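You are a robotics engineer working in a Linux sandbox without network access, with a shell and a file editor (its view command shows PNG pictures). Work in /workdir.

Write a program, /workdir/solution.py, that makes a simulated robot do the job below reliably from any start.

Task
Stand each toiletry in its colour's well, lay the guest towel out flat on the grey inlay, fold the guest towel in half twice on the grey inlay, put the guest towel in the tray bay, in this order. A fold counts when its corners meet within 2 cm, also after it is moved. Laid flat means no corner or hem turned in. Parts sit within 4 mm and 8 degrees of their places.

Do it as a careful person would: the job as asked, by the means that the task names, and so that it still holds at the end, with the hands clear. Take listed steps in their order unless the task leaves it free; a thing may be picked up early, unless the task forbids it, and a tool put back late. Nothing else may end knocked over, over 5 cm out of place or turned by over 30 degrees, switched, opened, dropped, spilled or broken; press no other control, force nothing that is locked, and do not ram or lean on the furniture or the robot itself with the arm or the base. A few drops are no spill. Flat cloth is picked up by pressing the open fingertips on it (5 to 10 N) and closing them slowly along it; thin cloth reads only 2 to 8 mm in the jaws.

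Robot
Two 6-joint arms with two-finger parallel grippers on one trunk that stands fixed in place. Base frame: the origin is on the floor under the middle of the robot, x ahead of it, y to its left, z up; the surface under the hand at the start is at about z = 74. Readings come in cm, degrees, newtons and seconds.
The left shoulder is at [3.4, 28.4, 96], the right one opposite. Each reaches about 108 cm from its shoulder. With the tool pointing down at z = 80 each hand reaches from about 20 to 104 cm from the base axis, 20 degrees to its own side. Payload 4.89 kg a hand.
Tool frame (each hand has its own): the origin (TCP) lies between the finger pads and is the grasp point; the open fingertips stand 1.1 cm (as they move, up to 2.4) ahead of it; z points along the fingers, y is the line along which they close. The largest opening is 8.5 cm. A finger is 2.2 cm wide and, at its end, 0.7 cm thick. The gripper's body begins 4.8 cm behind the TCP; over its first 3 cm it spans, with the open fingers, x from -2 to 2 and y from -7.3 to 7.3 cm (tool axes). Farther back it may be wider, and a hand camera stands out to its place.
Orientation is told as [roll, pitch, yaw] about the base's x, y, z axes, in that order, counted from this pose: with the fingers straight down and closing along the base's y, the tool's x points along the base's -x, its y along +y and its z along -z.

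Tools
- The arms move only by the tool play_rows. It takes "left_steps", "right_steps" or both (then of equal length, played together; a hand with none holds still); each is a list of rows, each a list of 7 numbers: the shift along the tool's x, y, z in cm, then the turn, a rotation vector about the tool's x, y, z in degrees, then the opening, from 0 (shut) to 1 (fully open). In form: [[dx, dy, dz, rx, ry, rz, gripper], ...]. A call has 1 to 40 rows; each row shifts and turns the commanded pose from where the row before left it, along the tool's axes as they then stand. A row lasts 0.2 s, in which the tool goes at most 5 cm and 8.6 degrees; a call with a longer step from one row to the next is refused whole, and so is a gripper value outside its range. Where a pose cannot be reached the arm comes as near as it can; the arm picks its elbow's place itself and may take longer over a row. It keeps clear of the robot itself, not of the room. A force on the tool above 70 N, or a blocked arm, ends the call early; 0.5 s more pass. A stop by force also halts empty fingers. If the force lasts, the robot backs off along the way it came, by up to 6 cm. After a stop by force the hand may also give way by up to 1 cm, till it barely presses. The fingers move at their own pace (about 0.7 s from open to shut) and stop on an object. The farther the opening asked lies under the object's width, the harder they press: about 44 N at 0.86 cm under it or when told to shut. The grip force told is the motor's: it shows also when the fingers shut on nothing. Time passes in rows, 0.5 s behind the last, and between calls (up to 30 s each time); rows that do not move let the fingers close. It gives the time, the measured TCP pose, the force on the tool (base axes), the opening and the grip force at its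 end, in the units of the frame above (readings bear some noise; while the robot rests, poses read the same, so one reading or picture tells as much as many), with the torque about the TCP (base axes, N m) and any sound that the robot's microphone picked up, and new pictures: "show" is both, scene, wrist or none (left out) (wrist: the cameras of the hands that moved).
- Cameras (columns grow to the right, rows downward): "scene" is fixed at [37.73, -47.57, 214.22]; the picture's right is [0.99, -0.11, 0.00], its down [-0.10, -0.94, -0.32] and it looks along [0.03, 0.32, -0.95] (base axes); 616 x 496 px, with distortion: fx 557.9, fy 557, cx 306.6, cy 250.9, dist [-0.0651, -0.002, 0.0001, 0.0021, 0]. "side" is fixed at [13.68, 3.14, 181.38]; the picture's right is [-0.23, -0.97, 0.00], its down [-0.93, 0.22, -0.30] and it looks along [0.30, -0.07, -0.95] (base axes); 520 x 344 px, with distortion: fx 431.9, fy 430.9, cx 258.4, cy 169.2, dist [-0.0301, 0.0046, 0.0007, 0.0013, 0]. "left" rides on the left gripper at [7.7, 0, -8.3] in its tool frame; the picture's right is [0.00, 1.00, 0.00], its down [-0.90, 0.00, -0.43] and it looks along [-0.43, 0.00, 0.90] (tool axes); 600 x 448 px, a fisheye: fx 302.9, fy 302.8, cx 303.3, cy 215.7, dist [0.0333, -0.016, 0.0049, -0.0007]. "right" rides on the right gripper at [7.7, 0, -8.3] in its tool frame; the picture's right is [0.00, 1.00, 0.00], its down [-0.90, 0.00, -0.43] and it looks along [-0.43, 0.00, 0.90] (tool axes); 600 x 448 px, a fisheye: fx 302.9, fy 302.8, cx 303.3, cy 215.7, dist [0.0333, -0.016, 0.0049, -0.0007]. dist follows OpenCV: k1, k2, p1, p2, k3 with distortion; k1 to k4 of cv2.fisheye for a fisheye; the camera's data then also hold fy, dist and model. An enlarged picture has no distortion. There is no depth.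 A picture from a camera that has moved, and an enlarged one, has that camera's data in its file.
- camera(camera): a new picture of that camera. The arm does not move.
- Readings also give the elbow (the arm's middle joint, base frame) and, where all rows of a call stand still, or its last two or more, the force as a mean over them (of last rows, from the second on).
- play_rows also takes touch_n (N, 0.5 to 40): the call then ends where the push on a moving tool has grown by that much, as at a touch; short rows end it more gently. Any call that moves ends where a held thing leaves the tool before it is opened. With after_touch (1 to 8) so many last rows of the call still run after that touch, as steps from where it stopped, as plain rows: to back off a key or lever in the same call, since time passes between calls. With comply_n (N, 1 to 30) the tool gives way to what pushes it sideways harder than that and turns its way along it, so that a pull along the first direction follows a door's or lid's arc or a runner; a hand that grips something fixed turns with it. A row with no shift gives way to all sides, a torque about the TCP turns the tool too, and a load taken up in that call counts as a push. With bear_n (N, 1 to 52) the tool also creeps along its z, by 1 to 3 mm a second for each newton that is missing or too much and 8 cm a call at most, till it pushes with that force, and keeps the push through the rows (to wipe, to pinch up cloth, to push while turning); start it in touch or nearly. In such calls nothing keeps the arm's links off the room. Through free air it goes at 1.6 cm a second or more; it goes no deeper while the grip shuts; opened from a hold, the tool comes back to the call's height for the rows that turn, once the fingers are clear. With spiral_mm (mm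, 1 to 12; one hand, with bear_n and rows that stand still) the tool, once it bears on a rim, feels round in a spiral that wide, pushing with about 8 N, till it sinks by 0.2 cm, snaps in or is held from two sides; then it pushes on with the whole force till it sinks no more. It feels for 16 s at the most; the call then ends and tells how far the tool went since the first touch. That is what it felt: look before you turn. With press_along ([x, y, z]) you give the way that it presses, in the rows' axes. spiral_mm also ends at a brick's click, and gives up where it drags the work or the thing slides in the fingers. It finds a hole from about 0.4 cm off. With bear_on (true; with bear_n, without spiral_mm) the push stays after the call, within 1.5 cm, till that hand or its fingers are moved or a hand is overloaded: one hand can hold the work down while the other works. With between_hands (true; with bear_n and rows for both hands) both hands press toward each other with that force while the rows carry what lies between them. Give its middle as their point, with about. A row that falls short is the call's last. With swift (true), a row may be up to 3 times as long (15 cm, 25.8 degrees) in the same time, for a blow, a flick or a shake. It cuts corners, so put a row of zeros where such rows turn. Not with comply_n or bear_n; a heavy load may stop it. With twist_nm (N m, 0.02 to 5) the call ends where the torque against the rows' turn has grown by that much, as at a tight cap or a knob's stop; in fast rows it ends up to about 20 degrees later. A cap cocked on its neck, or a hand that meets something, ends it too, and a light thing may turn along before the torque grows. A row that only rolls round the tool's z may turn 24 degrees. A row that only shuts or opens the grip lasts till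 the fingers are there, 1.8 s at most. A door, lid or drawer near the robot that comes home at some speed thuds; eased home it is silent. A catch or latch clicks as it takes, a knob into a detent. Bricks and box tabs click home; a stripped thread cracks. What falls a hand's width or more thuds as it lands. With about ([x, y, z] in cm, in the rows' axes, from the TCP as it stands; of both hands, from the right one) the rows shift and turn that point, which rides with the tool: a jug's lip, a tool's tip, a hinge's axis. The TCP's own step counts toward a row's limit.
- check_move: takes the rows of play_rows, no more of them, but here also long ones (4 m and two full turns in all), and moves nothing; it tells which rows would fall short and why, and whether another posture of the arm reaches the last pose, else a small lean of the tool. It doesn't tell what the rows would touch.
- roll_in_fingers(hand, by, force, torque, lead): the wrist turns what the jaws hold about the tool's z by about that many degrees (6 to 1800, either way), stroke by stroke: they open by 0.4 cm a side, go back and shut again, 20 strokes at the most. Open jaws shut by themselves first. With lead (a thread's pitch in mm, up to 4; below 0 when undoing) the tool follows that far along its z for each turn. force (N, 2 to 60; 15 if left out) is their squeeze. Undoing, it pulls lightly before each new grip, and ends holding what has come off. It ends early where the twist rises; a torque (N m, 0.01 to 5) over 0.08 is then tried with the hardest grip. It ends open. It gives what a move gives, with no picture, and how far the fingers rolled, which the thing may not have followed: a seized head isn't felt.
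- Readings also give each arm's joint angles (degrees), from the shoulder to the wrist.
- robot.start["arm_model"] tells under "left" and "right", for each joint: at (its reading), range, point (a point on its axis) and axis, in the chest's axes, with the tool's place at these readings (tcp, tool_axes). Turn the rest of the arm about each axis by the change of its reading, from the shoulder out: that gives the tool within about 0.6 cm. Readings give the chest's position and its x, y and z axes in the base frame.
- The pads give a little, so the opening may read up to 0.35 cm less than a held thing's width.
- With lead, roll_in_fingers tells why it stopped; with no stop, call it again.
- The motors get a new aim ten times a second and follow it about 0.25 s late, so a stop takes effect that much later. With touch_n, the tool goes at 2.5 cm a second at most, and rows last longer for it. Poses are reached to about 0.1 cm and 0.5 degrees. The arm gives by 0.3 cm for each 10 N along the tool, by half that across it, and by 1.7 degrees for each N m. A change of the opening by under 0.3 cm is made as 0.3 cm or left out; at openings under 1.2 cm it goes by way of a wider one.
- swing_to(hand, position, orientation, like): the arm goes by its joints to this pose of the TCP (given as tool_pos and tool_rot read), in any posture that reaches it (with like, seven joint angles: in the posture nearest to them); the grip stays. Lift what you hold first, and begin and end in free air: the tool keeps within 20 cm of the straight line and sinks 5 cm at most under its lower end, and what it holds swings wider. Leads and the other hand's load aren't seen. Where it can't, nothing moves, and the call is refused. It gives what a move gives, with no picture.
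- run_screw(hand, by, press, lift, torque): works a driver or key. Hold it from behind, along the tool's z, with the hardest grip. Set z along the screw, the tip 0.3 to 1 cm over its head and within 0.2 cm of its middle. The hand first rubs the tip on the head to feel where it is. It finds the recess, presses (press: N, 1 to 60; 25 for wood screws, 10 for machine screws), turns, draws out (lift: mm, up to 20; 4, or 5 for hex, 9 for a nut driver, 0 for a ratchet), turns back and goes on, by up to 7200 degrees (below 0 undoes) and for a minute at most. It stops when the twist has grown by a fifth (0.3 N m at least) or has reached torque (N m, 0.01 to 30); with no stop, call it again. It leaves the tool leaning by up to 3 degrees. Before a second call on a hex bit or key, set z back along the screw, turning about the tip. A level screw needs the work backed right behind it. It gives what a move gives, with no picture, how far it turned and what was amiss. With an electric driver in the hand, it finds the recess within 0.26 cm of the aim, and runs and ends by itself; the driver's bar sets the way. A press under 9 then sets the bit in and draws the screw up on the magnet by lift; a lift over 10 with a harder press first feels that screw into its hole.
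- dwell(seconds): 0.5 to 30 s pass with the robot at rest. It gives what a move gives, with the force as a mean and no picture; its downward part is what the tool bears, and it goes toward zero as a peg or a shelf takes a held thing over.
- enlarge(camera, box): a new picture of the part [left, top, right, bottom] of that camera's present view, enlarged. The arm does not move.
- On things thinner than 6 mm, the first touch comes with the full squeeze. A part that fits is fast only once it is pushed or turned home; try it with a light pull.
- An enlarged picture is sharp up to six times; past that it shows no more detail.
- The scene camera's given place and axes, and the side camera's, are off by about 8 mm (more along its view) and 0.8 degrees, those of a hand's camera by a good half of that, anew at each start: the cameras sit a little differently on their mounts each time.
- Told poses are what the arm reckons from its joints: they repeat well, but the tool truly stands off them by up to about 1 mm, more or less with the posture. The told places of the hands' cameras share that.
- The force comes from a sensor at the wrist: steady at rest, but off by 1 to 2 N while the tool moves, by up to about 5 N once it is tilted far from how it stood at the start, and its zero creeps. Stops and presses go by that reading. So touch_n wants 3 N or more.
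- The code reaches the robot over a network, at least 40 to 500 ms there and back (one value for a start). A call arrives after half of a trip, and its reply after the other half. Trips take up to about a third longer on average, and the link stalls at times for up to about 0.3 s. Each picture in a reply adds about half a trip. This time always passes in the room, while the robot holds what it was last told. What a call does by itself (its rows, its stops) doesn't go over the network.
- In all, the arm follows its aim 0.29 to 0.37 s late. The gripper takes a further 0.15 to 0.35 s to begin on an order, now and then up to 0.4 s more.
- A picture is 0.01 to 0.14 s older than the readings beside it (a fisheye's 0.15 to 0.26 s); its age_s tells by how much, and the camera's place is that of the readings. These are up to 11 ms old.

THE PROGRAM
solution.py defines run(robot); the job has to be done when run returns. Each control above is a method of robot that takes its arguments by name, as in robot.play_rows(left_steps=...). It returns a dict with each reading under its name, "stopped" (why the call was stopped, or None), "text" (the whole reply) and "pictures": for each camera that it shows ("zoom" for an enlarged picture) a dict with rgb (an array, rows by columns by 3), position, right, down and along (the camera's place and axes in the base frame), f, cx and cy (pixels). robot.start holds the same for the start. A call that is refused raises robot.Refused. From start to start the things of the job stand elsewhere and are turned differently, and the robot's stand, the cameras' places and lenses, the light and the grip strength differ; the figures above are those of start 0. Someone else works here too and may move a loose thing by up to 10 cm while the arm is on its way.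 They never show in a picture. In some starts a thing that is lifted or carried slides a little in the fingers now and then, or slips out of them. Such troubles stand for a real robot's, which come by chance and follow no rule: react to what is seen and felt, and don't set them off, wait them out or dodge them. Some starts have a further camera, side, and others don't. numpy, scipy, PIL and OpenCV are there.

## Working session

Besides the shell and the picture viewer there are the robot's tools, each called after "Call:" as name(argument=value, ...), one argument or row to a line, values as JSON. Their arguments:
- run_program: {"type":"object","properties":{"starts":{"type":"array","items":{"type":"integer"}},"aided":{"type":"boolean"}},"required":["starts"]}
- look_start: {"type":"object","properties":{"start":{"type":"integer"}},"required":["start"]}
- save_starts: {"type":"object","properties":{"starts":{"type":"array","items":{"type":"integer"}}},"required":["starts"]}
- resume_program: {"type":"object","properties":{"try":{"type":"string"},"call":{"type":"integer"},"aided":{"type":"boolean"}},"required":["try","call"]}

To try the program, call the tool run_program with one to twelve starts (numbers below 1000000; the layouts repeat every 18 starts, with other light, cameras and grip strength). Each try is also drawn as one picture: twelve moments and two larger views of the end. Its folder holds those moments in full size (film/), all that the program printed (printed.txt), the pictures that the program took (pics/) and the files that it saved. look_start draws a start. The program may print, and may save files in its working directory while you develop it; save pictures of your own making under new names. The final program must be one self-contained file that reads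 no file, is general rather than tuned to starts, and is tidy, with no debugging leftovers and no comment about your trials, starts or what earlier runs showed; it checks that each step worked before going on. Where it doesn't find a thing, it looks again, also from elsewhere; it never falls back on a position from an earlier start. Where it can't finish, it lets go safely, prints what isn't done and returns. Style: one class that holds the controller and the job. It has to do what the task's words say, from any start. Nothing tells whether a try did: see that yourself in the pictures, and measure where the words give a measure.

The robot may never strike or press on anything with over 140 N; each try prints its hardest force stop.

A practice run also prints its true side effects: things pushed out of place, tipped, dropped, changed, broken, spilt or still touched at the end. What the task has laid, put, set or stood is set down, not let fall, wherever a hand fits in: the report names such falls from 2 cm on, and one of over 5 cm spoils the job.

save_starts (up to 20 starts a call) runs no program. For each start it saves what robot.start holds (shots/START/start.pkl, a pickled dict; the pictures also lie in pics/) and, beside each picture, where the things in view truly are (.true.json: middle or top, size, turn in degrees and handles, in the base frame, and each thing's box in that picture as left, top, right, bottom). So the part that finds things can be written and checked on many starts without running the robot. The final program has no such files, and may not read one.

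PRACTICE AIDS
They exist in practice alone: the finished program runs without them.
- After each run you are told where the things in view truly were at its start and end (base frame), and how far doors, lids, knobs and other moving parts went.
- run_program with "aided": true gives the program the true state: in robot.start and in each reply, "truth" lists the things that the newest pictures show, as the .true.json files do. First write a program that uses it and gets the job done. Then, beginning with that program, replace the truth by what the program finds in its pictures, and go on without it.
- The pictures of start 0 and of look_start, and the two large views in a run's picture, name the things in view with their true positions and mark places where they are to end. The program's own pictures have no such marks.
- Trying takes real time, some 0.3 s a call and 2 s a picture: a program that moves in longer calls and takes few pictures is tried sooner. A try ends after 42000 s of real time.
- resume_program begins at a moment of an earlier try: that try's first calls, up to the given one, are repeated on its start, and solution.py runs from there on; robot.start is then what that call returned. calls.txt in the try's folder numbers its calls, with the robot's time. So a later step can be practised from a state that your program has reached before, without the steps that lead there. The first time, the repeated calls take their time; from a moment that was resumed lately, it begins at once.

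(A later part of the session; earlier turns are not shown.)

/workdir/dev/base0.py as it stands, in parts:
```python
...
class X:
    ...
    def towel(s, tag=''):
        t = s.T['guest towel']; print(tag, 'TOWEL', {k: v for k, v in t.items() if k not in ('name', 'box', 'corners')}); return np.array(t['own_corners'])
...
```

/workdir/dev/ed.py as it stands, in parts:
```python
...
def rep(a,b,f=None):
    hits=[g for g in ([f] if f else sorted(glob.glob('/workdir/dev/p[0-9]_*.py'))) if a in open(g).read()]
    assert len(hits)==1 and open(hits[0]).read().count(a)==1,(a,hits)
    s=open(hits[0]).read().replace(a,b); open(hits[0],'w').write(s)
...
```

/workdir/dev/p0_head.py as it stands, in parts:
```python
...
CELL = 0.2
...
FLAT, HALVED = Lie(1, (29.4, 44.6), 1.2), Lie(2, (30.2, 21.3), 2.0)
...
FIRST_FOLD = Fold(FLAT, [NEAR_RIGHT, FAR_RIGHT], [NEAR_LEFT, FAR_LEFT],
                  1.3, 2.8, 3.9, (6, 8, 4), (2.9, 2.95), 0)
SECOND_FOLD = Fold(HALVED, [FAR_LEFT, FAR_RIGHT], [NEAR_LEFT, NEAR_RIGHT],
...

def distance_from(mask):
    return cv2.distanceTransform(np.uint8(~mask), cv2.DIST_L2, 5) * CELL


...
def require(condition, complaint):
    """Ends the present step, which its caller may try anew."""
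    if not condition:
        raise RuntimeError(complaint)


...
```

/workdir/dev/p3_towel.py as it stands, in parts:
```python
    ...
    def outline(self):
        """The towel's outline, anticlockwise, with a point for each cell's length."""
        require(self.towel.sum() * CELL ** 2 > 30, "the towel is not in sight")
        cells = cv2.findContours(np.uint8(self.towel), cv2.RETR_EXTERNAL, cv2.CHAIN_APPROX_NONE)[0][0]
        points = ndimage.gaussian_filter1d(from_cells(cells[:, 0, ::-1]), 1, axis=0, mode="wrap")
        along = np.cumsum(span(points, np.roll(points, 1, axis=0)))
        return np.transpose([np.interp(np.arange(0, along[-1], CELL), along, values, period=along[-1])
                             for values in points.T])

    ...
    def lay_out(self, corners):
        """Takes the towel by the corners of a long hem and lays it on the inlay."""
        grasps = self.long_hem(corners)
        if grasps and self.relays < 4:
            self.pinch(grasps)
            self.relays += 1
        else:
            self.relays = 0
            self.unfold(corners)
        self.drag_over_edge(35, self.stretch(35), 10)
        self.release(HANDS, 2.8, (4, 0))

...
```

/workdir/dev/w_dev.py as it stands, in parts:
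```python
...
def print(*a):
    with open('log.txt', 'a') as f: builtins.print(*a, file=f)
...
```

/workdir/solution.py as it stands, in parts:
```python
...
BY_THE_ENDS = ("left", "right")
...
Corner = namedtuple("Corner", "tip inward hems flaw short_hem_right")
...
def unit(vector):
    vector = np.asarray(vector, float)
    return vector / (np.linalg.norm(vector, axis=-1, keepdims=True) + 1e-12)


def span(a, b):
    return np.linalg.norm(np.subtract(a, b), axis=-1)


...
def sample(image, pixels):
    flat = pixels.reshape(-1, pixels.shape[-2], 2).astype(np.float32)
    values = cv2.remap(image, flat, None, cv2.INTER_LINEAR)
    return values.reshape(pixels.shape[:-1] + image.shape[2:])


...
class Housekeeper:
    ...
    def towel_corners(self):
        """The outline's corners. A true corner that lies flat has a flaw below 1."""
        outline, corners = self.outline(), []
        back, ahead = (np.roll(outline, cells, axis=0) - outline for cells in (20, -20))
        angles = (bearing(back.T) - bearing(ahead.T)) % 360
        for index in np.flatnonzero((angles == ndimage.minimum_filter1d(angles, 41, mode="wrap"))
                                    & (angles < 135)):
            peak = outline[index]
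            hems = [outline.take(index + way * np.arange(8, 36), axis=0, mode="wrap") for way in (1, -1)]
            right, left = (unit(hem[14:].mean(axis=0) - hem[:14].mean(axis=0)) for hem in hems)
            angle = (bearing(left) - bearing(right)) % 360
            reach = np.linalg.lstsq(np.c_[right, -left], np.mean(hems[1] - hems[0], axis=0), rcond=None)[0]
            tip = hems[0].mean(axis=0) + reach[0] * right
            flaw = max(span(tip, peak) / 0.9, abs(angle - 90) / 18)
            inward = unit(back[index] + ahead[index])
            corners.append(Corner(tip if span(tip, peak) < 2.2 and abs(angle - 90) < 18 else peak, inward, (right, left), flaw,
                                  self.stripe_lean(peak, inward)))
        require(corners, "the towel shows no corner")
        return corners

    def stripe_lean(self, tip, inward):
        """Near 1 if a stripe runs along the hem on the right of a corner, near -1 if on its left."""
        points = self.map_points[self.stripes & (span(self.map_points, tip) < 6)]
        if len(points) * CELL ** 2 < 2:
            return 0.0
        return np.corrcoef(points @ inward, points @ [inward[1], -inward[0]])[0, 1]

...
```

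```bash
cd /workdir/dev; cat p1_find.py
```

```text
    # ---------------------------------------------------------------- finding things

    def find_board(self, views):
        rgb, seen = self.top_view(views, BOARD_TOP)
        dark = (seen & (rgb.max(axis=-1) < 0.62) & (tint(rgb)[1] < 0.2) & ~grown(self.towel, 1)
                & (self.map_points[..., 0] > FRONT_EDGE) & (np.abs(self.map_points[..., 1] - 30) < 22))
        points = self.map_points[largest_part(grown(grown(dark, -0.9), 0.9))].astype(np.float32)
        if len(points) * CELL ** 2 > 120:
            self.board = map_polygon(cv2.boxPoints(cv2.minAreaRect(points)))

    def well(self, name):
        """The middle of a well's floor."""
        return raised(placed(self.tray, [WELL_X[name], WELL_Y]), TRAY_FLOOR)

    def tray_part(self, y, half):
        """A rectangle on the tray's middle line as a mask on the map."""
        return map_polygon(placed(self.tray, rectangle([0, y], half)))

    def find_tray(self, view):
        """Finds the tray by its row of colour tags, then finely by the rims of tags and wells."""
        pixels = self.project(view, raised(self.map_points, TRAY_TOP))
        spots = {}
        for name in TOILETRIES:
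            colour = sample(view.colours[name], pixels)
            spots[name] = cv2.blur(colour, (11, 9)) - cv2.blur(colour, (21, 21))
        middles = np.mgrid[-14:14:0.4, -52:-26:0.4].reshape(2, -1).T
        yaws = np.arange(-40, 41, 2)
        match = np.array([np.mean([
            map_value(spots[name], middles + placed([0, 0, yaw], [WELL_X[name], TAG_Y]))
            for name in TOILETRIES], axis=0) for yaw in yaws])
        if match.max() < 0.09:
            return False
        row, column = np.unravel_index(match.argmax(), match.shape)
        coarse = np.array([*middles[column], yaws[row]])

        rims, normals = [], []
        for name, kind in TOILETRIES.items():
            if name not in self.seated:
                rims += list([WELL_X[name], WELL_Y] + (kind.radius + WELL_PLAY) * CIRCLE)
                normals += list(CIRCLE)
            for normal, along in product(CIRCLE[::6], (-0.6, 0, 0.6)):
                rims.append([WELL_X[name], TAG_Y] + (normal + along * normal[::-1]) * TAG_HALF)
                normals.append(normal)
        sides = rims + np.multiply.outer([-0.1, 0.1], normals)
        image = np.log(cv2.GaussianBlur(view.rgb, (0, 0), 0.8))

        def dullness(tray):
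            inner, outer = sample(image, self.project(view, raised(placed(tray, sides), TRAY_TOP)))
            return -np.tanh(2 * span(inner, outer)).mean()

        nudges = product(np.arange(-0.4, 0.41, 0.2), np.arange(-0.4, 0.41, 0.2), (-1.2, 0, 1.2))
        start = min((coarse + nudge for nudge in nudges), key=dullness)
        self.tray = descend(dullness, start, [0.1, 0.1, 0.5])
        return True

    @staticmethod
    def bottle_rings(bottle):
        """The two end circles of a bottle's body, label, shoulder and cap."""
        kind = TOILETRIES[bottle.name]
        shoulder = kind.height - CAP_HEIGHT
        levels = np.array([0, *(shoulder - LABEL_BELOW_SHOULDER), shoulder, kind.height])
        across = unit(np.cross(bottle.axis, [0.48, 0.6, 0.64]))
        circle = kind.radius * CIRCLE @ [across, np.cross(bottle.axis, across)]
        return (bottle.foot + np.c_[levels[:-1], levels[1:]][..., None, None] * bottle.axis
                + np.array([1, 1, 1, CAP_SHARE])[:, None, None, None] * circle)

    @staticmethod
    def middle(bottle):
        return bottle.foot + bottle.axis * (TOILETRIES[bottle.name].height - CAP_HEIGHT) / 2

    def patches(self, views, name, point):
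        """What the views show around a point: a bottle's colour, white, and other bottles."""
        kind, found = TOILETRIES[name], []
        for view in views:
            pixel, distance = self.project(view, point), span(view.place, point)
            if sample(view.free, pixel[None])[0] < 0.5:
                continue
            scale = 12 * view.picture["f"] / distance / PATCH
            corner = pixel - scale * PATCH / 2
            pixels = corner + scale * np.indices((PATCH, PATCH)).T
            rgb, colour = sample(view.rgb, pixels), sample(view.colours[name], pixels)
            hue, strength = tint(rgb)
            glare = ((np.abs(wrap(hue - kind.colour.hue)) < 30) & (rgb.max(axis=-1) > 1)
                     | (sample(view.picture["rgb"], pixels).max(axis=-1) > 248))
            doubt = np.maximum(sample(sum(view.colours.values()), pixels), 0.75 * glare)
            weight = sample(view.free, pixels) * scale * (1 - 0.8 * np.clip(doubt - colour, 0, 1))
            white = np.clip(2.2 - 10 * strength, 0, 1) * np.clip(1.4 * rgb[..., 1] - 0.7, 0, 1)
            found.append(SimpleNamespace(
                view=view, corner=corner, scale=scale, colour=colour, white=white, weight=weight,
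                gains=[weight * (2 * colour - 0.8), weight * (0.5 * white - 0.3 - 0.3 * colour)]))
        return found

    def sketch(self, patch, rings):
        """A bottle as a patch would show it: body, label, shoulder and cap as 1 to 4."""
        outlines = (self.project(patch.view, rings).reshape(4, -1, 2) - patch.corner) / patch.scale
        outlines += 0.5 * unit(outlines.mean(axis=1, keepdims=True) - outlines)
        canvas = np.zeros((PATCH, PATCH), np.uint8)
        for part in np.argsort(-span(rings.mean(axis=(1, 2)), patch.view.place)):
            hull = cv2.convexHull(np.rint(16 * outlines[part]).astype(np.int32))
            cv2.fillConvexPoly(canvas, hull, int(1 + part), shift=4)
        return canvas

    def gain(self, patches, bottle):
        rings = self.bottle_rings(bottle)
        total = 0.0
        for patch in patches:
            canvas = self.sketch(patch, rings)
            total += np.where(canvas & 1, *patch.gains)[canvas > 0].sum()
        return total

    def agreement(self, patches, bottle):
        """From 0 to 1, how far a bottle's colour and its white cap are just where they should be."""
        both, either, white, cap = 0.0, 1e-6, 1e-6, 1e-6
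        for patch in patches:
            canvas = self.sketch(patch, self.bottle_rings(bottle))
            near = cv2.dilate(canvas, np.ones((25, 25))) > 0
            both += (patch.weight * patch.colour * (canvas & 1)).sum()
            either += (patch.weight * np.maximum(patch.colour, canvas & 1))[near].sum()
            white += (patch.weight * patch.white)[canvas == 4].sum()
            cap += patch.weight[canvas == 4].sum()
        return both / either * min(0.5 + 2 * white / cap, 1)

    def nudged(self, bottle, shifts, pivots, amounts):
        """A bottle shifted along some directions and turned about others, by 0.3 rad for 1."""
        middle = self.middle(bottle)
        turning = 0.3 * np.dot(amounts[len(shifts):], np.reshape(pivots, (-1, 3)))
        foot, axis = Rotation.from_rotvec(turning).apply([bottle.foot - middle, bottle.axis])
        return Bottle(bottle.name, middle + np.dot(amounts[:len(shifts)], shifts) + foot, axis)

    def fit_bottle(self, patches, bottle, shifts, pivots=()):
        """Shifts and turns a bottle's model till its colours match best."""
        amounts = np.zeros(len(shifts) + len(pivots))
        for size in (0.6, -0.2):
            amounts = descend(lambda x: -self.gain(patches, self.nudged(bottle, shifts, pivots, x)),
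                              amounts, [size] * len(amounts))
        return self.nudged(bottle, shifts, pivots, amounts)

    @staticmethod
    def bottle_contours(bottle, eye):
        """The lines that a bottle shows to an eye, each as a row of points."""
        kind, ramp = TOILETRIES[bottle.name], np.linspace(-1, 1, 12)
        shoulder, cap = kind.height - CAP_HEIGHT, CAP_SHARE * kind.radius
        sideways = np.cross(bottle.axis, eye - bottle.foot)
        limb = np.arccos(kind.radius / max(span(sideways, 0), 1.2 * kind.radius))
        far_end = shoulder if (eye - bottle.foot) @ bottle.axis > 0 else 0
        lines = [(level, kind.radius, limb * ramp)
                 for level in (0, *(shoulder - LABEL_BELOW_SHOULDER))]
        lines.append((far_end, kind.radius, np.pi + (np.pi - limb) * ramp))
        for side in (1, -1):
            lines += [(shoulder * (part + 0.23 * ramp), kind.radius, side * limb)
                      for part in (0.25, 0.75)]
            lines.append((kind.height, cap, side * np.pi / 2 * (1 + ramp)))
        level, radius, angle = np.array([np.broadcast_arrays(*line) for line in lines]).swapaxes(0, 1)
        frame = [np.cross(unit(sideways), bottle.axis), unit(sideways), bottle.axis]
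        return bottle.foot + np.stack([radius * np.cos(angle), radius * np.sin(angle), level], -1) @ frame

    def sharpness(self, view, bottle, reach=1.5):
        """From 0 to 1, how clearly a view shows edges along a bottle's contours."""
        pixels = self.project(view, self.bottle_contours(bottle, view.place))
        normals = unit(np.gradient(pixels, axis=1))[..., ::-1] * [1, -1]
        inner, outer = np.log(0.05 + sample(view.rgb, pixels + np.multiply.outer([-reach, reach], normals)))
        free = sample(view.free, pixels)
        return (np.tanh(3 * span(inner, outer)) * free + 0.45 * (1 - free)).mean()

    def trace_bottle(self, view, bottle, shifts, pivots=()):
        """Shifts and turns a bottle's model till its contours lie on a close view's edges."""
        def dullness(amounts, reach=1.5):
            return -self.sharpness(view, self.nudged(bottle, shifts, pivots, amounts), reach)

        count = len(shifts) + len(pivots)
        guesses = sorted(product((-0.5, -0.25, 0, 0.25, 0.5), repeat=count), key=lambda x: dullness(x, 3))
        fits = [descend(dullness, np.array(guess), [0.15] * count) for guess in [[0] * count] + guesses[:3]]
        return self.nudged(bottle, shifts, pivots, min(fits, key=dullness))

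    def settle(self, patches, bottle):
        """Refits a bottle on the ground where it is, or above that if several views show it so."""
        upright = bottle.axis[2] > 0.95
        level = map_value(self.ground(), self.middle(bottle))
        level += 0 if upright else TOILETRIES[bottle.name].radius
        resting = self.fit_bottle(patches, bottle._replace(foot=raised(bottle.foot, level)),
                                  np.eye(3)[:2], [] if upright else [UP])
        if len(patches) < 2:
            return resting
        free = self.fit_bottle(patches, resting, np.eye(3),
                               [] if upright else [UP, np.cross(UP, bottle.axis)])
        propped = (0.25 < self.middle(free)[2] - self.middle(resting)[2] < 5
                   and self.agreement(patches, free) > self.agreement(patches, resting) + 0.08)
        return free if propped else resting

    def search_pose(self, patches, name, point):
        """The best match among the ways that a bottle can stand or lie near a point."""
        point = raised(point, map_value(self.ground(), point))
        spots = point + raised([(0, 0), *(1.3 * CIRCLE[::4])], 0)
        standing = [Bottle(name, spot, UP) for spot in spots]
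        lying = [Bottle(name, spot + TOILETRIES[name].radius * UP - 1.8 * axis, axis)
                 for axis in raised(CIRCLE[::2], 0) for spot in spots]
        for guesses in (standing, lying):
            guesses.sort(key=lambda guess: -self.gain(patches, guess))
        turned = next(guess for guess in lying if guess.axis @ lying[0].axis < -0.7)
        fits = [self.fit_bottle(patches, guess, np.eye(3)[:2], pivots)
                for guess, pivots in ((standing[0], []), (lying[0], [UP]), (turned, [UP]))]
        return max(fits, key=lambda fit: self.gain(patches, fit))

    def find_bottle(self, name, views):
        """The best match for a toiletry among the blobs of its colour, or None."""
        kind, seeds = TOILETRIES[name], []
        tag = placed(self.tray, [WELL_X[name], TAG_Y])
        for view in views:
            mask = cv2.morphologyEx(np.uint8(view.colours[name] > 0.5), cv2.MORPH_OPEN, np.ones((2, 2)))
            mask = cv2.morphologyEx(mask, cv2.MORPH_CLOSE, np.ones((5, 5)))
            _, labels, stats, pixels = cv2.connectedComponentsWithStats(mask)
            for label, point in enumerate(self.locate(view, pixels[1:], 2.5), 1):
                area = stats[label, 4] * (span(view.place, point) / view.picture["f"]) ** 2
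                if (0.8 < area < 40 and FRONT_EDGE - 4 < point[0] < 42 and span(point[:2], tag) > 1.6
                        and RIGHT_WALL < point[1] < LEFT_WALL and unit(view.place - point)[2] > 0.55):
                    vivid = np.percentile(tint(view.rgb[labels == label])[1], 80) - 0.8 * kind.colour.on_wood
                    seeds.append((min(area, 5) * vivid / span(view.place, point), point))
        tried, best, best_agreement = [], None, 0.38
        for _, point in sorted(seeds, key=lambda seed: -seed[0]):
            if len(tried) > 5 or best_agreement > 0.62 or any(span(point, p) < 2.5 for p in tried):
                continue
            tried.append(point)
            steep = [view for view in views if unit(view.place - point)[2] > 0.55]
            for _ in range(2):
                patches = self.patches(steep, name, point)
                bottle = self.search_pose(patches, name, point)
                point = bottle.foot + 2 * bottle.axis
            if self.agreement(patches, bottle) > 0.25:
                bottle = self.settle(patches, bottle)
            if self.agreement(patches, bottle) > best_agreement:
                best, best_agreement = bottle, self.agreement(patches, bottle)
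        return best

    def unknown_things(self, views):
        """Where on the map the colours show of toiletries that were not made out."""
        marks = np.zeros(MAP_SHAPE, bool)
        for name, view in product(TOILETRIES.keys() - self.bottles.keys(), views[:5]):
            marks |= sample(view.colours[name], self.project(view, raised(self.map_points, 2))) > 0.5
        return grown(grown(marks & ~grown(self.towel, 2), -0.3), 1) & self.inlay

    def ground(self):
        """The height of the table, the board and the tray on the map."""
        heights = np.float32(self.board * BOARD_TOP)
        if self.tray is not None:
            heights[self.tray_part(0, TRAY_HALF)] = TRAY_TOP
            heights[self.tray_part(BAY_Y, BAY_HALF)] = TRAY_FLOOR
        return heights
```

```bash
cd /workdir/dev; cat p2_bottles.py; cat ed.py; sed -n '60,76p;100,112p' ../runs/046_start110/log.txt | cut -c1-220
```

```text
    # ---------------------------------------------------------------- planning grasps

    def obstacles(self, but=None):
        """The height of all that is in the way, but for one bottle that is to be handled."""
        heap = np.minimum(distance_from(~self.towel), HEAP_HEIGHT)
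        if but is not None:
            away = span(self.map_points, self.middle(but)[:2])
            heap = np.minimum(heap, 0.7 * np.maximum(away - 5, 0))
        heights = np.maximum(self.ground(), np.float32(heap))
        for bottle in self.bottles.values():
            if but is None or bottle.name != but.name:
                for rings in self.bottle_rings(bottle):
                    heights = np.maximum(heights, np.float32(map_polygon(rings) * rings[..., 2].max()))
        return heights

    @staticmethod
    def widened(heights):
        """The obstacles with ever wider margins around them, by margin."""
        return {cells * CELL: cv2.dilate(heights, cv2.getStructuringElement(
            cv2.MORPH_ELLIPSE, (2 * cells + 1,) * 2)) for cells in (0, 1, 2, 4, 6)}

    def strain(self, hand, place, axes):
        """How awkward a pose is for the arm: without end if out of reach or too near a wall."""
        arm = self.arm(hand, place, axes)
        if (not 24 < arm.stretch < 80 or abs(arm.bend) > 55 or abs(arm.roll) > 160 or arm.wall < 7.2
                or arm.housings[:, 2].min() < 13 or (SIDE[hand] * arm.housings[:, 1]).min() < -18):
            return np.inf
        lean = np.degrees(np.arccos(np.clip(-axes[2, 2], -1, 1)))
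        return ((arm.roll / 150) ** 2 + (lean / 50) ** 2 + (arm.bend / 60) ** 2
                + 0.15 * max(10 - arm.wall, 0) + 0.1 * max(arm.stretch - 74, 0))

    @staticmethod
    def girth(held, slack=0.0):
        """The opening that fits around a bottle which is held so in the tool frame."""
        kind = TOILETRIES[held.name]
        return min((kind.height if abs(held.axis[1]) > 0.7 else 2 * kind.radius) + slack, OPEN)

    def best_pose(self, hand, held, goal, margins, slack):
        """The cheapest pose that brings a bottle, held so in the tool frame, to a goal."""
        shape = self.gripper_shape(self.girth(held, slack))
        points = np.vstack([shape.reshape(-1, 3), CAMERA_BOX])
        headroom = np.interp(points[:, 2], [-8, -2.5, -1.5], [1.2, 0.7, 0.15])
        if goal.axis[2] > 0.95:
            normals = [unit(np.cross(goal.axis, way)) for way in raised(CIRCLE, 0)]
        else:
            normals = [turn(goal.axis, roll) @ unit(np.cross(goal.axis, UP)) for roll in range(0, 360, 12)]
        across = np.eye(3)[0 if abs(held.axis[1]) > 0.7 else 1]
        grasp = np.array([np.cross(across, held.axis), across, held.axis])
        best = (np.inf, None)
        for normal in normals:
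            axes = np.column_stack([np.cross(normal, goal.axis), normal, goal.axis]) @ grasp
            place = goal.foot - axes @ held.foot
            cost = self.strain(hand, place, axes) + 3 * abs(axes[2, 1]) if abs(axes[2, 1]) < 0.3 else np.inf
            if cost < best[0]:
                body = place + points @ axes.T
                room = [margin for margin, heights in margins.items()
                        if (body[:, 2] - headroom > map_value(heights, body)).all()]
                cost += 0.8 / (max(room) + 0.15) if room else np.inf
                if cost < best[0]:
                    best = (cost, (place, axes))
        return best

    @staticmethod
    def hold(bottle, tilt, higher=0.0):
        """A bottle in the tool frame, when the fingers meet its axis at this tilt. In place of a tilt,
        a side tells where the cap is when the fingers take the bottle by its ends."""
        kind = TOILETRIES[bottle.name]
        if tilt in BY_THE_ENDS:
            axis = np.array([0.0, SIDE[tilt], 0.0])
            ahead = tip_ahead(kind.height) - min(kind.radius - 0.4, 1.1) + higher
            return Bottle(bottle.name, ahead * UP - kind.height / 2 * axis, axis)
        shoulder = kind.height - CAP_HEIGHT
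        axis = turn([0, 1, 0], -tilt) @ -UP
        pads = (tip_ahead(2 * kind.radius) - 1.1) * UP
        pad_depth = 0.3 + higher + 1.1 * np.abs(axis).sum()
        if bottle.axis[2] > 0.95:
            level = max(shoulder - 0.9 + higher, TRAY_TOP - TRAY_FLOOR + pad_depth)
            return Bottle(bottle.name, pads - level * axis, axis)
        below = unit(UP - axis * axis[2]) * max(pad_depth - kind.radius, 0)
        return Bottle(bottle.name, pads + below - (shoulder / 2 + 0.3) * axis, axis)

    def plan_transfer(self, hand, bottle, goal, tilts):
        """The cheapest way to take a bottle and put it at a goal with one grasp, or None."""
        margins = self.widened(self.obstacles(but=bottle))
        best = None
        for (slack, higher), tilt in product(((1.8, 0.0), (1.0, 0.0), (1.0, 0.5)), tilts):
            held = self.hold(bottle, tilt, higher)
            cost, take = self.best_pose(hand, held, bottle, margins, slack)
            cost += 2 / slack + 2 * higher
            if cost < (best.cost if best else np.inf):
                more, put = self.best_pose(hand, held, goal, margins, RELEASE_SLACK)
                if cost + more < (best.cost if best else np.inf):
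                    best = SimpleNamespace(cost=cost + more, hand=hand, bottle=bottle, goal=goal,
                                           held=held, take=take, put=put, slack=slack)
        return best

    def relay_spots(self, bottle):
        """Free places on the inlay that both hands reach, the best first."""
        room = distance_from((self.obstacles(but=bottle) > 0.3) | self.clutter)
        spots = np.mgrid[-10:10:2.0, -18:14:2.0].reshape(2, -1).T
        merit = np.minimum(map_value(room, spots), 9) - 0.12 * span(spots, [-4, -14])
        chosen = []
        for spot in spots[np.argsort(-merit)]:
            if map_value(room, spot) > 4 and all(span(spot, other) > 7 for other in chosen):
                chosen.append(spot)
        return [raised(spot, 0) for spot in chosen[:3]]

    def plan_for(self, bottle):
        """A bottle's next move: into its well, else upright on the inlay, else lying handier."""
        name, upright = bottle.name, bottle.axis[2] > 0.95
        hands = HANDS if bottle.foot[1] > -8 else HANDS[::-1]
        spots, choices = self.relay_spots(bottle), []
        if bottle.axis[2] > 0.995 and bottle.foot[1] < 16:
            choices.append(("right", Bottle(name, self.well(name), UP), range(-35, 1, 5)))
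        tilts = range(-45, 46, 15) if upright else [*range(-65, -24, 5), *range(25, 66, 5)]
        choices += [(hand, Bottle(name, spot, UP), tilts) for spot, hand in product(spots, hands)]
        if not upright:
            by_the_sides = [*range(-130, -49, 10), *range(50, 131, 10)]
            for tilts, spot, hand, heading in product((by_the_sides, BY_THE_ENDS), spots, hands, (150, -100, 100)):
                axis = turn(UP, heading * SIDE[hand])[:, 0]
                lying = Bottle(name, spot + TOILETRIES[name].radius * UP - 3 * axis, axis)
                choices.append((hand, lying, tilts))
        plans = (self.plan_transfer(hand, bottle, goal, tilts) for hand, goal, tilts in choices)
        return next(filter(None, plans), None)

    # ---------------------------------------------------------------- the toiletries

    def clear_level(self, hand, poses):
        """The lowest height of the TCP at which hand and load clear everything in these poses."""
        heights = cv2.dilate(self.obstacles(), np.ones((21, 21)))
        points = [self.gripper_shape(self.opening[hand]), self.gripper_shape(self.width(hand)), CAMERA_BOX]
        points += [self.bottle_rings(self.held[hand])] if self.held[hand] else []
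        points = np.vstack([part.reshape(-1, 3) for part in points])
        body = np.vstack([raised(place, 0) + points @ axes.T for place, axes in poses])
        return (map_value(heights, body) + 1.5 - body[:, 2]).max()

    def travel(self, goals):
        """Takes hands to poses by way of a height that clears everything."""
        lifted, arrived = {}, {}
        for hand, goal in goals.items():
            start = self.pose(hand)
            ends = [self.coordinates(hand, *pose) for pose in (start, goal)]
            level = self.clear_level(hand, map(self.pose_at, np.linspace(*ends, 30)))
            lifted[hand] = (raised(start[0], max(start[0][2], level)), start[1])
            arrived[hand] = (raised(goal[0], max(goal[0][2], level)), goal[1])
        self.move(lifted, lifted, arrived, arrived, goals)

    def look_from(self, **stations):
        """Views of the hands named, each from as near its station (x, y, z, yaw, pitch) as it comes."""
        self.opening.update(dict.fromkeys(stations, OPEN))
        self.attempt(self.travel, {hand: (np.array(station[:3], float), attitude(*station[3:]))
                                   for hand, station in stations.items()})
        return [self.look(hand) for hand in stations]

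    def stands_in_well(self, name, views):
        """Whether a bottle's contours, colour and white cap show at its well, last from above."""
        bottle = self.trace_bottle(views[-1], Bottle(name, self.well(name), UP), np.eye(3)[:2])
        patches = self.patches(views, name, self.middle(bottle))
        if not patches or span(bottle.foot, self.well(name)) > 0.6:
            return False
        cap = self.sketch(patches[-1], self.bottle_rings(bottle)) == 4
        return patches[-1].white[cap].mean() > 0.25 and self.agreement(patches, bottle) > 0.12

    def survey(self):
        """Finds tray, towel, board and toiletries, looking farther afield for what is missing."""
        views = self.look_from(left=(-11, 16, 25, -90, 26), right=(-6, -24, 26, 0, 15))
        views += self.look_from(left=(11, 16, 25, -90, 26), right=(9, -28, 22, 0, 15))
        views += self.look_at_tray()
        self.see_towel(views, 2)
        self.find_board(views)
        self.seated = {name for name in TOILETRIES if self.stands_in_well(name, views[3:])}
        self.bottles = {name: Bottle(name, self.well(name), UP) for name in self.seated}
        for station in (None, (-10, 14, 15), (12, 14, 15), (-10, 32, 15), (12, 32, 10), (20, 18, -5)):
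            if station:
                x, y, pitch = station
                views += self.look_from(left=(x, y, 22, 0, pitch), right=(x, -y - 4, 22, 0, pitch))
            for name in TOILETRIES.keys() - self.bottles.keys():
                bottle = self.find_bottle(name, views)
                if bottle:
                    self.bottles[name] = bottle
            if len(self.bottles) == len(TOILETRIES):
                break
        self.clutter = self.unknown_things(views)

    def stand_aside(self, hand, always=False):
        if always or SIDE[hand] * self.arm(hand, *self.pose(hand)).housings[0, 1] < 30:
            self.travel({hand: (np.array([-4, 33 * SIDE[hand], 26.0]), attitude())})

    def hover(self, bottle, place, axes, clearance):
        """The pose from which the fingers come straight down on both sides of a bottle."""
        rise = unit(UP - axes[:, 1] * axes[2, 1])
        return place + rise * (self.bottle_rings(bottle)[..., 2].max() + clearance - place[2]), axes

    def close_in(self, bottle):
        """Plans a bottle's next move, and refines it by a look from just above the grasp."""
        name = bottle.name
        for _ in range(3):
            plan = self.plan_for(bottle)
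            require(plan, f"the {name} toiletry cannot be reached")
            self.stand_aside(OTHER[plan.hand])
            self.opening[plan.hand] = OPEN
            place, axes = self.hover(bottle, *plan.take, 4.0)
            place[2] = max(place[2], self.clear_level(plan.hand, [(place, axes)]))
            self.travel({plan.hand: (place, axes)})
            view = self.look(plan.hand)
            close = self.patches([view], name, self.middle(bottle))
            freedom = (np.eye(3)[:2], [] if bottle.axis[2] > 0.95 else [UP])
            seen = self.trace_bottle(view, self.fit_bottle(close, bottle, *freedom), *freedom)
            require(self.agreement(close, seen) > 0.4, f"the {name} toiletry is not where it was")
            self.bottles[name] = seen
            if seen.axis @ bottle.axis > 0.98 and span(self.middle(seen), self.middle(bottle)) < 0.7:
                axes = Rotation.from_rotvec(np.cross(bottle.axis, seen.axis)).as_matrix() @ plan.take[1]
                plan.bottle, plan.take = seen, (seen.foot - axes @ plan.held.foot, axes)
                return plan
            bottle = seen
        raise RuntimeError(f"the {name} toiletry does not keep still")

    def take(self, plan):
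        hand, bottle = plan.hand, plan.bottle
        width = self.girth(plan.held)
        self.grip([hand], self.girth(plan.held, plan.slack))
        self.move({hand: self.hover(bottle, *plan.take, 3.2)}, speed=6)
        touched = self.move({hand: plan.take}, speed=2.5, smooth=1, touch_n=7)
        require(not touched or span(self.pose(hand)[0], plan.take[0]) < 0.4, "the fingers met something")
        self.grip([hand], width - SQUEEZE, rows=3)
        self.rest()
        place, axes = self.pose(hand)
        foot, axis = (bottle.foot - place) @ axes, bottle.axis @ axes
        foot[1], axis[1] = plan.held.foot[1], plan.held.axis[1]
        self.held[hand] = Bottle(bottle.name, foot, unit(axis))
        del self.bottles[bottle.name]
        if not (-0.55 < self.width(hand) - width < 0.3 and self.reading[hand + "_finger_force"] > 8):
            self.let_go(hand)
            raise RuntimeError(f"the {bottle.name} toiletry is not in the fingers")

    def carried(self, hand):
        held, (place, axes) = self.held[hand], self.pose(hand)
        return Bottle(held.name, place + axes @ held.foot, axes @ held.axis)

    def allow_for_slide(self, hand):
        """Looks how far the held bottle has slid along its axis. Its distance does not show well."""
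        view, bottle, held = self.look(hand), self.carried(hand), self.held[hand]
        seen = self.trace_bottle(view, bottle, self.pose(hand)[1].T[::2])
        ways = np.c_[-bottle.axis, unit(self.middle(bottle) - view.place)]
        slide = np.linalg.lstsq(ways, seen.foot - bottle.foot, rcond=None)[0][0]
        if slide > 0.2:
            self.held[hand] = held._replace(foot=held.foot - slide * held.axis)

    def aim(self, hand, goal, axes, above):
        """The pose near these axes that brings the held bottle this far above a goal."""
        held = self.held[hand]
        error = np.cross(axes @ held.axis, goal.axis)
        axes = turn(error, np.degrees(np.arctan2(span(error, 0), axes @ held.axis @ goal.axis))) @ axes
        return {hand: (goal.foot + above * UP - axes @ held.foot, axes)}

    def put(self, plan):
        """Carries the held bottle to its goal and sets it down by touch."""
        hand, goal, axes = plan.hand, plan.goal, plan.put[1]
        if span(goal.foot, self.well(goal.name)) < 1:
            self.sink_into_well(hand, goal, axes)
        else:
            self.travel(self.aim(hand, goal, axes, 2.5))
            touched = self.move(self.aim(hand, goal, axes, -1.5), speed=1.3, smooth=1, touch_n=4)
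            require(touched, f"the {goal.name} toiletry did not touch down")
        self.let_go(hand)

    def sink_into_well(self, hand, goal, axes):
        depth = TRAY_TOP - TRAY_FLOOR
        self.travel(self.aim(hand, goal, axes, depth + 2.5))
        self.allow_for_slide(hand)
        self.move(self.aim(hand, goal, axes, depth + 0.6), speed=2.5, smooth=1, touch_n=5)
        self.move(self.aim(hand, goal, axes, depth + 0.4), self.aim(hand, goal, axes, -1.2),
                  speed=0.8, smooth=1, touch_n=4)
        for search in ({}, {"spiral_mm": 3}, {"spiral_mm": 8}):
            if self.carried(hand).foot[2] > TRAY_FLOOR + 0.7:
                self.play({hand: [[0] * 6 + [self.opening[hand]]] * 10}, bear_n=7,
                          press_along=list(-self.pose(hand)[1][2]), **search)
        require(self.carried(hand).foot[2] < TRAY_FLOOR + 0.9,
                f"the {goal.name} toiletry does not enter its well")

    def let_go(self, hand):
        bottle = self.carried(hand)
        self.grip([hand], self.girth(self.held[hand], RELEASE_SLACK), rows=3)
        self.held[hand] = None
        place, axes = self.hover(bottle, *self.pose(hand), 3.0)
        self.move({hand: (place, axes)}, {hand: (raised(place, 13), axes)}, speed=8, smooth=3)
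        self.bottles[bottle.name] = bottle

    def lay_aside(self, hand):
        """Sets a held bottle down on a free place of the inlay."""
        if self.reading[hand + "_finger_force"] < 5:
            self.held[hand] = None
            return
        bottle, axes = self.carried(hand), self.pose(hand)[1]
        spot = [*self.relay_spots(bottle), np.zeros(3)][0]
        drop = bottle.foot[2] - self.bottle_rings(bottle)[..., 2].min()
        goal = Bottle(bottle.name, spot + drop * UP, bottle.axis)
        self.travel(self.aim(hand, goal, axes, 3))
        self.move(self.aim(hand, goal, axes, -2), speed=1.2, smooth=1, touch_n=4)
        self.let_go(hand)

    def attempt(self, step, *arguments, **options):
        """Runs a step. Tells whether it went through, and says why if not."""
        try:
            step(*arguments, **options)
        except (RuntimeError, ValueError, LookupError, cv2.error, self.robot.Refused) as trouble:
            print(f"{step.__name__}: {trouble}")
            return False
        return True

    def free_hands(self):
        for hand in HANDS * 3:
            if self.held[hand]:
                self.attempt(self.lay_aside, hand)
            elif self.opening[hand] == 0:
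                self.attempt(self.put_towel_down)

    def advance_a_toiletry(self):
        """Surveys the table and brings one toiletry, move by move, into its well."""
        self.survey()
        if len(self.seated) == len(TOILETRIES):
            return
        waiting = [name for name in reversed(TOILETRIES) if name in self.bottles.keys() - self.seated]
        waiting.sort(key=lambda name: self.setbacks[name] // 2)
        name = next((name for name in waiting if self.plan_for(self.bottles[name])), None)
        require(name, "no toiletry can be reached")
        self.setbacks[name] += 1
        bottle = self.bottles[name]
        for _ in range(3):
            plan = self.close_in(bottle)
            self.take(plan)
            self.put(plan)
            bottle = plan.goal
            if span(bottle.foot, self.well(name)) < 1:
                self.seated.add(name)
                break

    def stand_toiletries(self):
        """Goes on till a survey shows each toiletry in its well."""
        for _ in range(30):
            all_put = len(self.seated) == len(TOILETRIES)
            done = self.attempt(self.advance_a_toiletry)
            self.free_hands()
            if all_put and done and len(self.seated) == len(TOILETRIES):
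                return
import glob
def rep(a,b,f=None):
    hits=[g for g in ([f] if f else sorted(glob.glob('/workdir/dev/p[0-9]_*.py'))) if a in open(g).read()]
    assert len(hits)==1 and open(hits[0]).read().count(a)==1,(a,hits)
    s=open(hits[0]).read().replace(a,b); open(hits[0],'w').write(s)
def method(name,text):
    """replace a whole method (with its decorator) by text"""
    import re
    for g in sorted(glob.glob('/workdir/dev/p[0-9]_*.py')):
        s=open(g).read()
        m=re.search(r'^(    @staticmethod\n)?    def %s\(.*?(?=^\n    (def |@|# ---)|\Z)'%name,s,re.S|re.M)
        if m:
            text=text.lstrip('\n'); open(g,'w').write(s[:m.start()]+text+s[m.end()+(0 if text else 1):]); return
    raise KeyError(name)
  #52 V20 left advance_a_toiletry>survey>look_from
  #53 V21 right advance_a_toiletry>survey>look_from
  #54 t102 look_at_tray>look_from>travel R -1.0,-48.1,20.0/-24,-0,90 F-1,2,1 w8.51/0 
  #55 V22 right survey>look_at_tray>look_from
SURVEY tray [ -1.05 -40.58   0.14] ['orange'] blue  pink  yellow  purple  green  real 145
  #56 t109 advance_a_toiletry>close_in>travel L 11.4,33.7,11.9/-0,0,-0 F0,-0,0 w8.51/0 
  #57 V23 left stand_toiletries>advance_a_toiletry>close_in
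TAKE left Bottle(name='blue', foot=array([11.53, 33.76,  0.9 ]), axis=array([0., 0., 1.])) -> [ -4. -16.   0.] [0. 0. 1.] cost 2.4 1.8
  #58 t111 advance_a_toiletry>take>grip L 11.4,33.7,11.9/-0,0,-0 F0,-0,-0 w5.05/0 
  #59 t112 stand_toiletries>advance_a_toiletry>take L 11.5,33.7,11.1/-0,0,0 F0,-1,0 w5.05/0 
  #60 t115 stand_toiletries>advance_a_toiletry>take L 11.6,33.7,6.8/0,0,-0 F-0,-0,0 w5.05/0 
  #61 t116 advance_a_toiletry>take>grip L 11.6,33.8,6.8/0,0,-0 F-0,-0,0 w3.17/21 
  #62 t117 advance_a_toiletry>take>rest L 11.6,33.8,6.8/0,0,-0 F-0,-0,-0 w3.17/21 R -1.0,-48.1,20.0/-24,-0,90 F-1,2,1 w8.51/0 
TOOK 
  #63 t119 advance_a_toiletry>put>travel L 8.3,23.2,14.4/0,-0,-10 F0,-0,-0 w2.15/0 stopped in row 7 (left hand): the held thing left the tool; the commanded pose is now the 
advance_a_toiletry: stopped in row 7 (left hand): the held thing left the tool; the commanded pose is now the measured one
FAILED advance_a_toiletry
  #83 t167 close_in>stand_aside>travel L -3.8,33.0,25.9/-0,0,-1 F0,-0,-0 w4.36/0 
  #84 t172 advance_a_toiletry>close_in>travel R -4.7,-15.6,7.2/-18,-30,-30 F-1,-1,-1 w8.51/0 
  #85 V30 right stand_toiletries>advance_a_toiletry>close_in
TAKE right Bottle(name='blue', foot=array([ -1.51, -17.44,   1.6 ]), axis=array([-0.86,  0.5 ,  0.  ])) -> [ -4. -16.   0.] [0. 0. 1.] cost 4.3 1.8
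  #86 t174 advance_a_toiletry>take>grip R -4.7,-15.7,7.2/-18,-30,-30 F-1,-1,-1 w5.05/0 
  #87 t175 stand_toiletries>advance_a_toiletry>take R -4.8,-15.5,6.3/-18,-30,-30 F-2,-1,-0 w5.05/0 
  #88 t177 stand_toiletries>advance_a_toiletry>take R -4.8,-15.6,2.9/-18,-30,-30 F-2,-1,-0 w5.05/0 
  #89 t179 advance_a_toiletry>take>grip R -4.8,-15.6,2.9/-18,-30,-30 F-2,-1,-1 w3.14/18 
  #90 t180 advance_a_toiletry>take>rest L -3.8,33.0,25.9/-0,0,-0 F0,-0,-0 w4.36/0 R -4.8,-15.6,2.9/-18,-30,-30 F-2,-1,-0 w3.14/19 
TOOK 
  #91 t182 advance_a_toiletry>put>travel R -4.6,-15.6,6.2/-17,-20,-25 F-2,-0,-1 w2.28/0 stopped in row 5 (right hand): the held thing left the tool; the commanded pose is now the
advance_a_toiletry: stopped in row 5 (right hand): the held thing left the tool; the commanded pose is now the measured one
FAILED advance_a_toiletry
```

```bash
cd /workdir/dev; mkdir -p old/c8; cp p[0-9]_*.py old/c8/; cat > e10.py <<'EOF'
from ed import *
rep('''        if grasps and self.relays < 4:''','''        if grasps and self.relays < 4 and area_of(self.towel) > 0.54 * np.prod(FLAT.size):''')
rep('''"""Takes the towel by the corners of a long hem and lays it on the inlay."""''',
    '''"""Lays the towel on the inlay by a long hem's corners. Where much is hidden, it starts afresh."""''')
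rep('require(self.towel.sum() * CELL ** 2 > 30,','require(area_of(self.towel) > 30,')
rep('''def distance_from(mask):''','''def area_of(mask):
    return mask.sum() * CELL ** 2


def distance_from(mask):''')
rep('(6, 8, 4), (2.9, 2.95), 0)','(6, 8, 4), (3.05, 2.95), 0)')
EOF
python3 e10.py; cat p[0-9]_*.py > /tmp/s.py; awk 'length>110{print FILENAME":"FNR": "$0}' p[0-9]_*.py; python3 -m pyflakes /tmp/s.py 2>&1 | head; python3 - <<'EOF'
import re,ast
s=open('/tmp/s.py').read(); t=ast.parse(s)
names=[n.id for x in t.body if isinstance(x,ast.Assign) for n in ast.walk(x.targets[0]) if isinstance(n,ast.Name)]
names+=[n.name for n in ast.walk(t) if isinstance(n,ast.FunctionDef)]
print([n for n in names if len(re.findall(r'\b%s\b'%n,s))<2])
print([a for a in set(re.findall(r'self\.(\w+)',s)) if len(re.findall(r'\b%s\b'%a,s))<3 and 'def %s'%a not in s])
for f in ast.walk(t):
    if isinstance(f,ast.FunctionDef):
        used=[n.id for n in ast.walk(f) if isinstance(n,ast.Name) and isinstance(n.ctx,ast.Load)]
        st={n.id for n in ast.walk(f) if isinstance(n,ast.Name) and isinstance(n.ctx,ast.Store)}|{a.arg for a in f.args.args}
        u=[v for v in st if v not in used and v not in('_','self')]
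        if u: print(f.name,u)
EOF
```

```text
p0_head.py:433:             rgb[better], seen[better], best[better] = sample(view.rgb, pixels)[better], ~blank[better], merit[better]
p2_bottles.py:120:             for tilts, spot, hand, heading in product((by_the_sides, BY_THE_ENDS), spots, hands, (150, -100, 100)):
p3_towel.py:38:             corners.append(Corner(tip if span(tip, peak) < 2.2 and abs(angle - 90) < 18 else peak, inward, (right, left), flaw,
p3_towel.py:413:         require(span(corners[:, None], corners).max() < limit, "the corners do not meet after the second fold")
python3.13: No module named pyflakes
['__init__']
[]
```

```bash
cd /workdir/dev; cat > e10.py <<'EOF'
from ed import *
rep('''            rgb[better], seen[better], best[better] = sample(view.rgb, pixels)[better], ~blank[better], merit[better]
''','''            rgb[better] = sample(view.rgb, pixels)[better]
            seen[better], best[better] = ~blank[better], merit[better]
''')
rep('''            by_the_sides = [*range(-130, -49, 10), *range(50, 131, 10)]
            for tilts, spot, hand, heading in product((by_the_sides, BY_THE_ENDS), spots, hands, (150, -100, 100)):
''','''            holds = ([*range(-130, -49, 10), *range(50, 131, 10)], BY_THE_ENDS)
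            for tilts, spot, hand, heading in product(holds, spots, hands, (150, -100, 100)):
''')
rep('''            inward = unit(back[index] + ahead[index])
            corners.append(Corner(tip if span(tip, peak) < 2.2 and abs(angle - 90) < 18 else peak, inward, (right, left), flaw,
                                  self.stripe_lean(peak, inward)))
''','''            if span(tip, peak) >= 2.2 or abs(angle - 90) >= 18:
                tip = peak
            inward = unit(back[index] + ahead[index])
            corners.append(Corner(tip, inward, (right, left), flaw, self.stripe_lean(peak, inward)))
''')
rep('''        require(span(corners[:, None], corners).max() < limit, "the corners do not meet after the second fold")
''','''        gap = span(corners[:, None], corners).max()
        require(gap < limit, "the corners do not meet after the second fold")
''')
EOF
python3 e10.py; cat p[0-9]_*.py > ../solution.py; awk 'length>110' ../solution.py; python3 -c "import sys; sys.path.insert(0,'/workdir'); import solution"; wc ../solution.py; grep -n -i -E 'start [0-9]|trial|debug|open\(|pickle' ../solution.py
```

```text
 1611  9488 85405 ../solution.py
```

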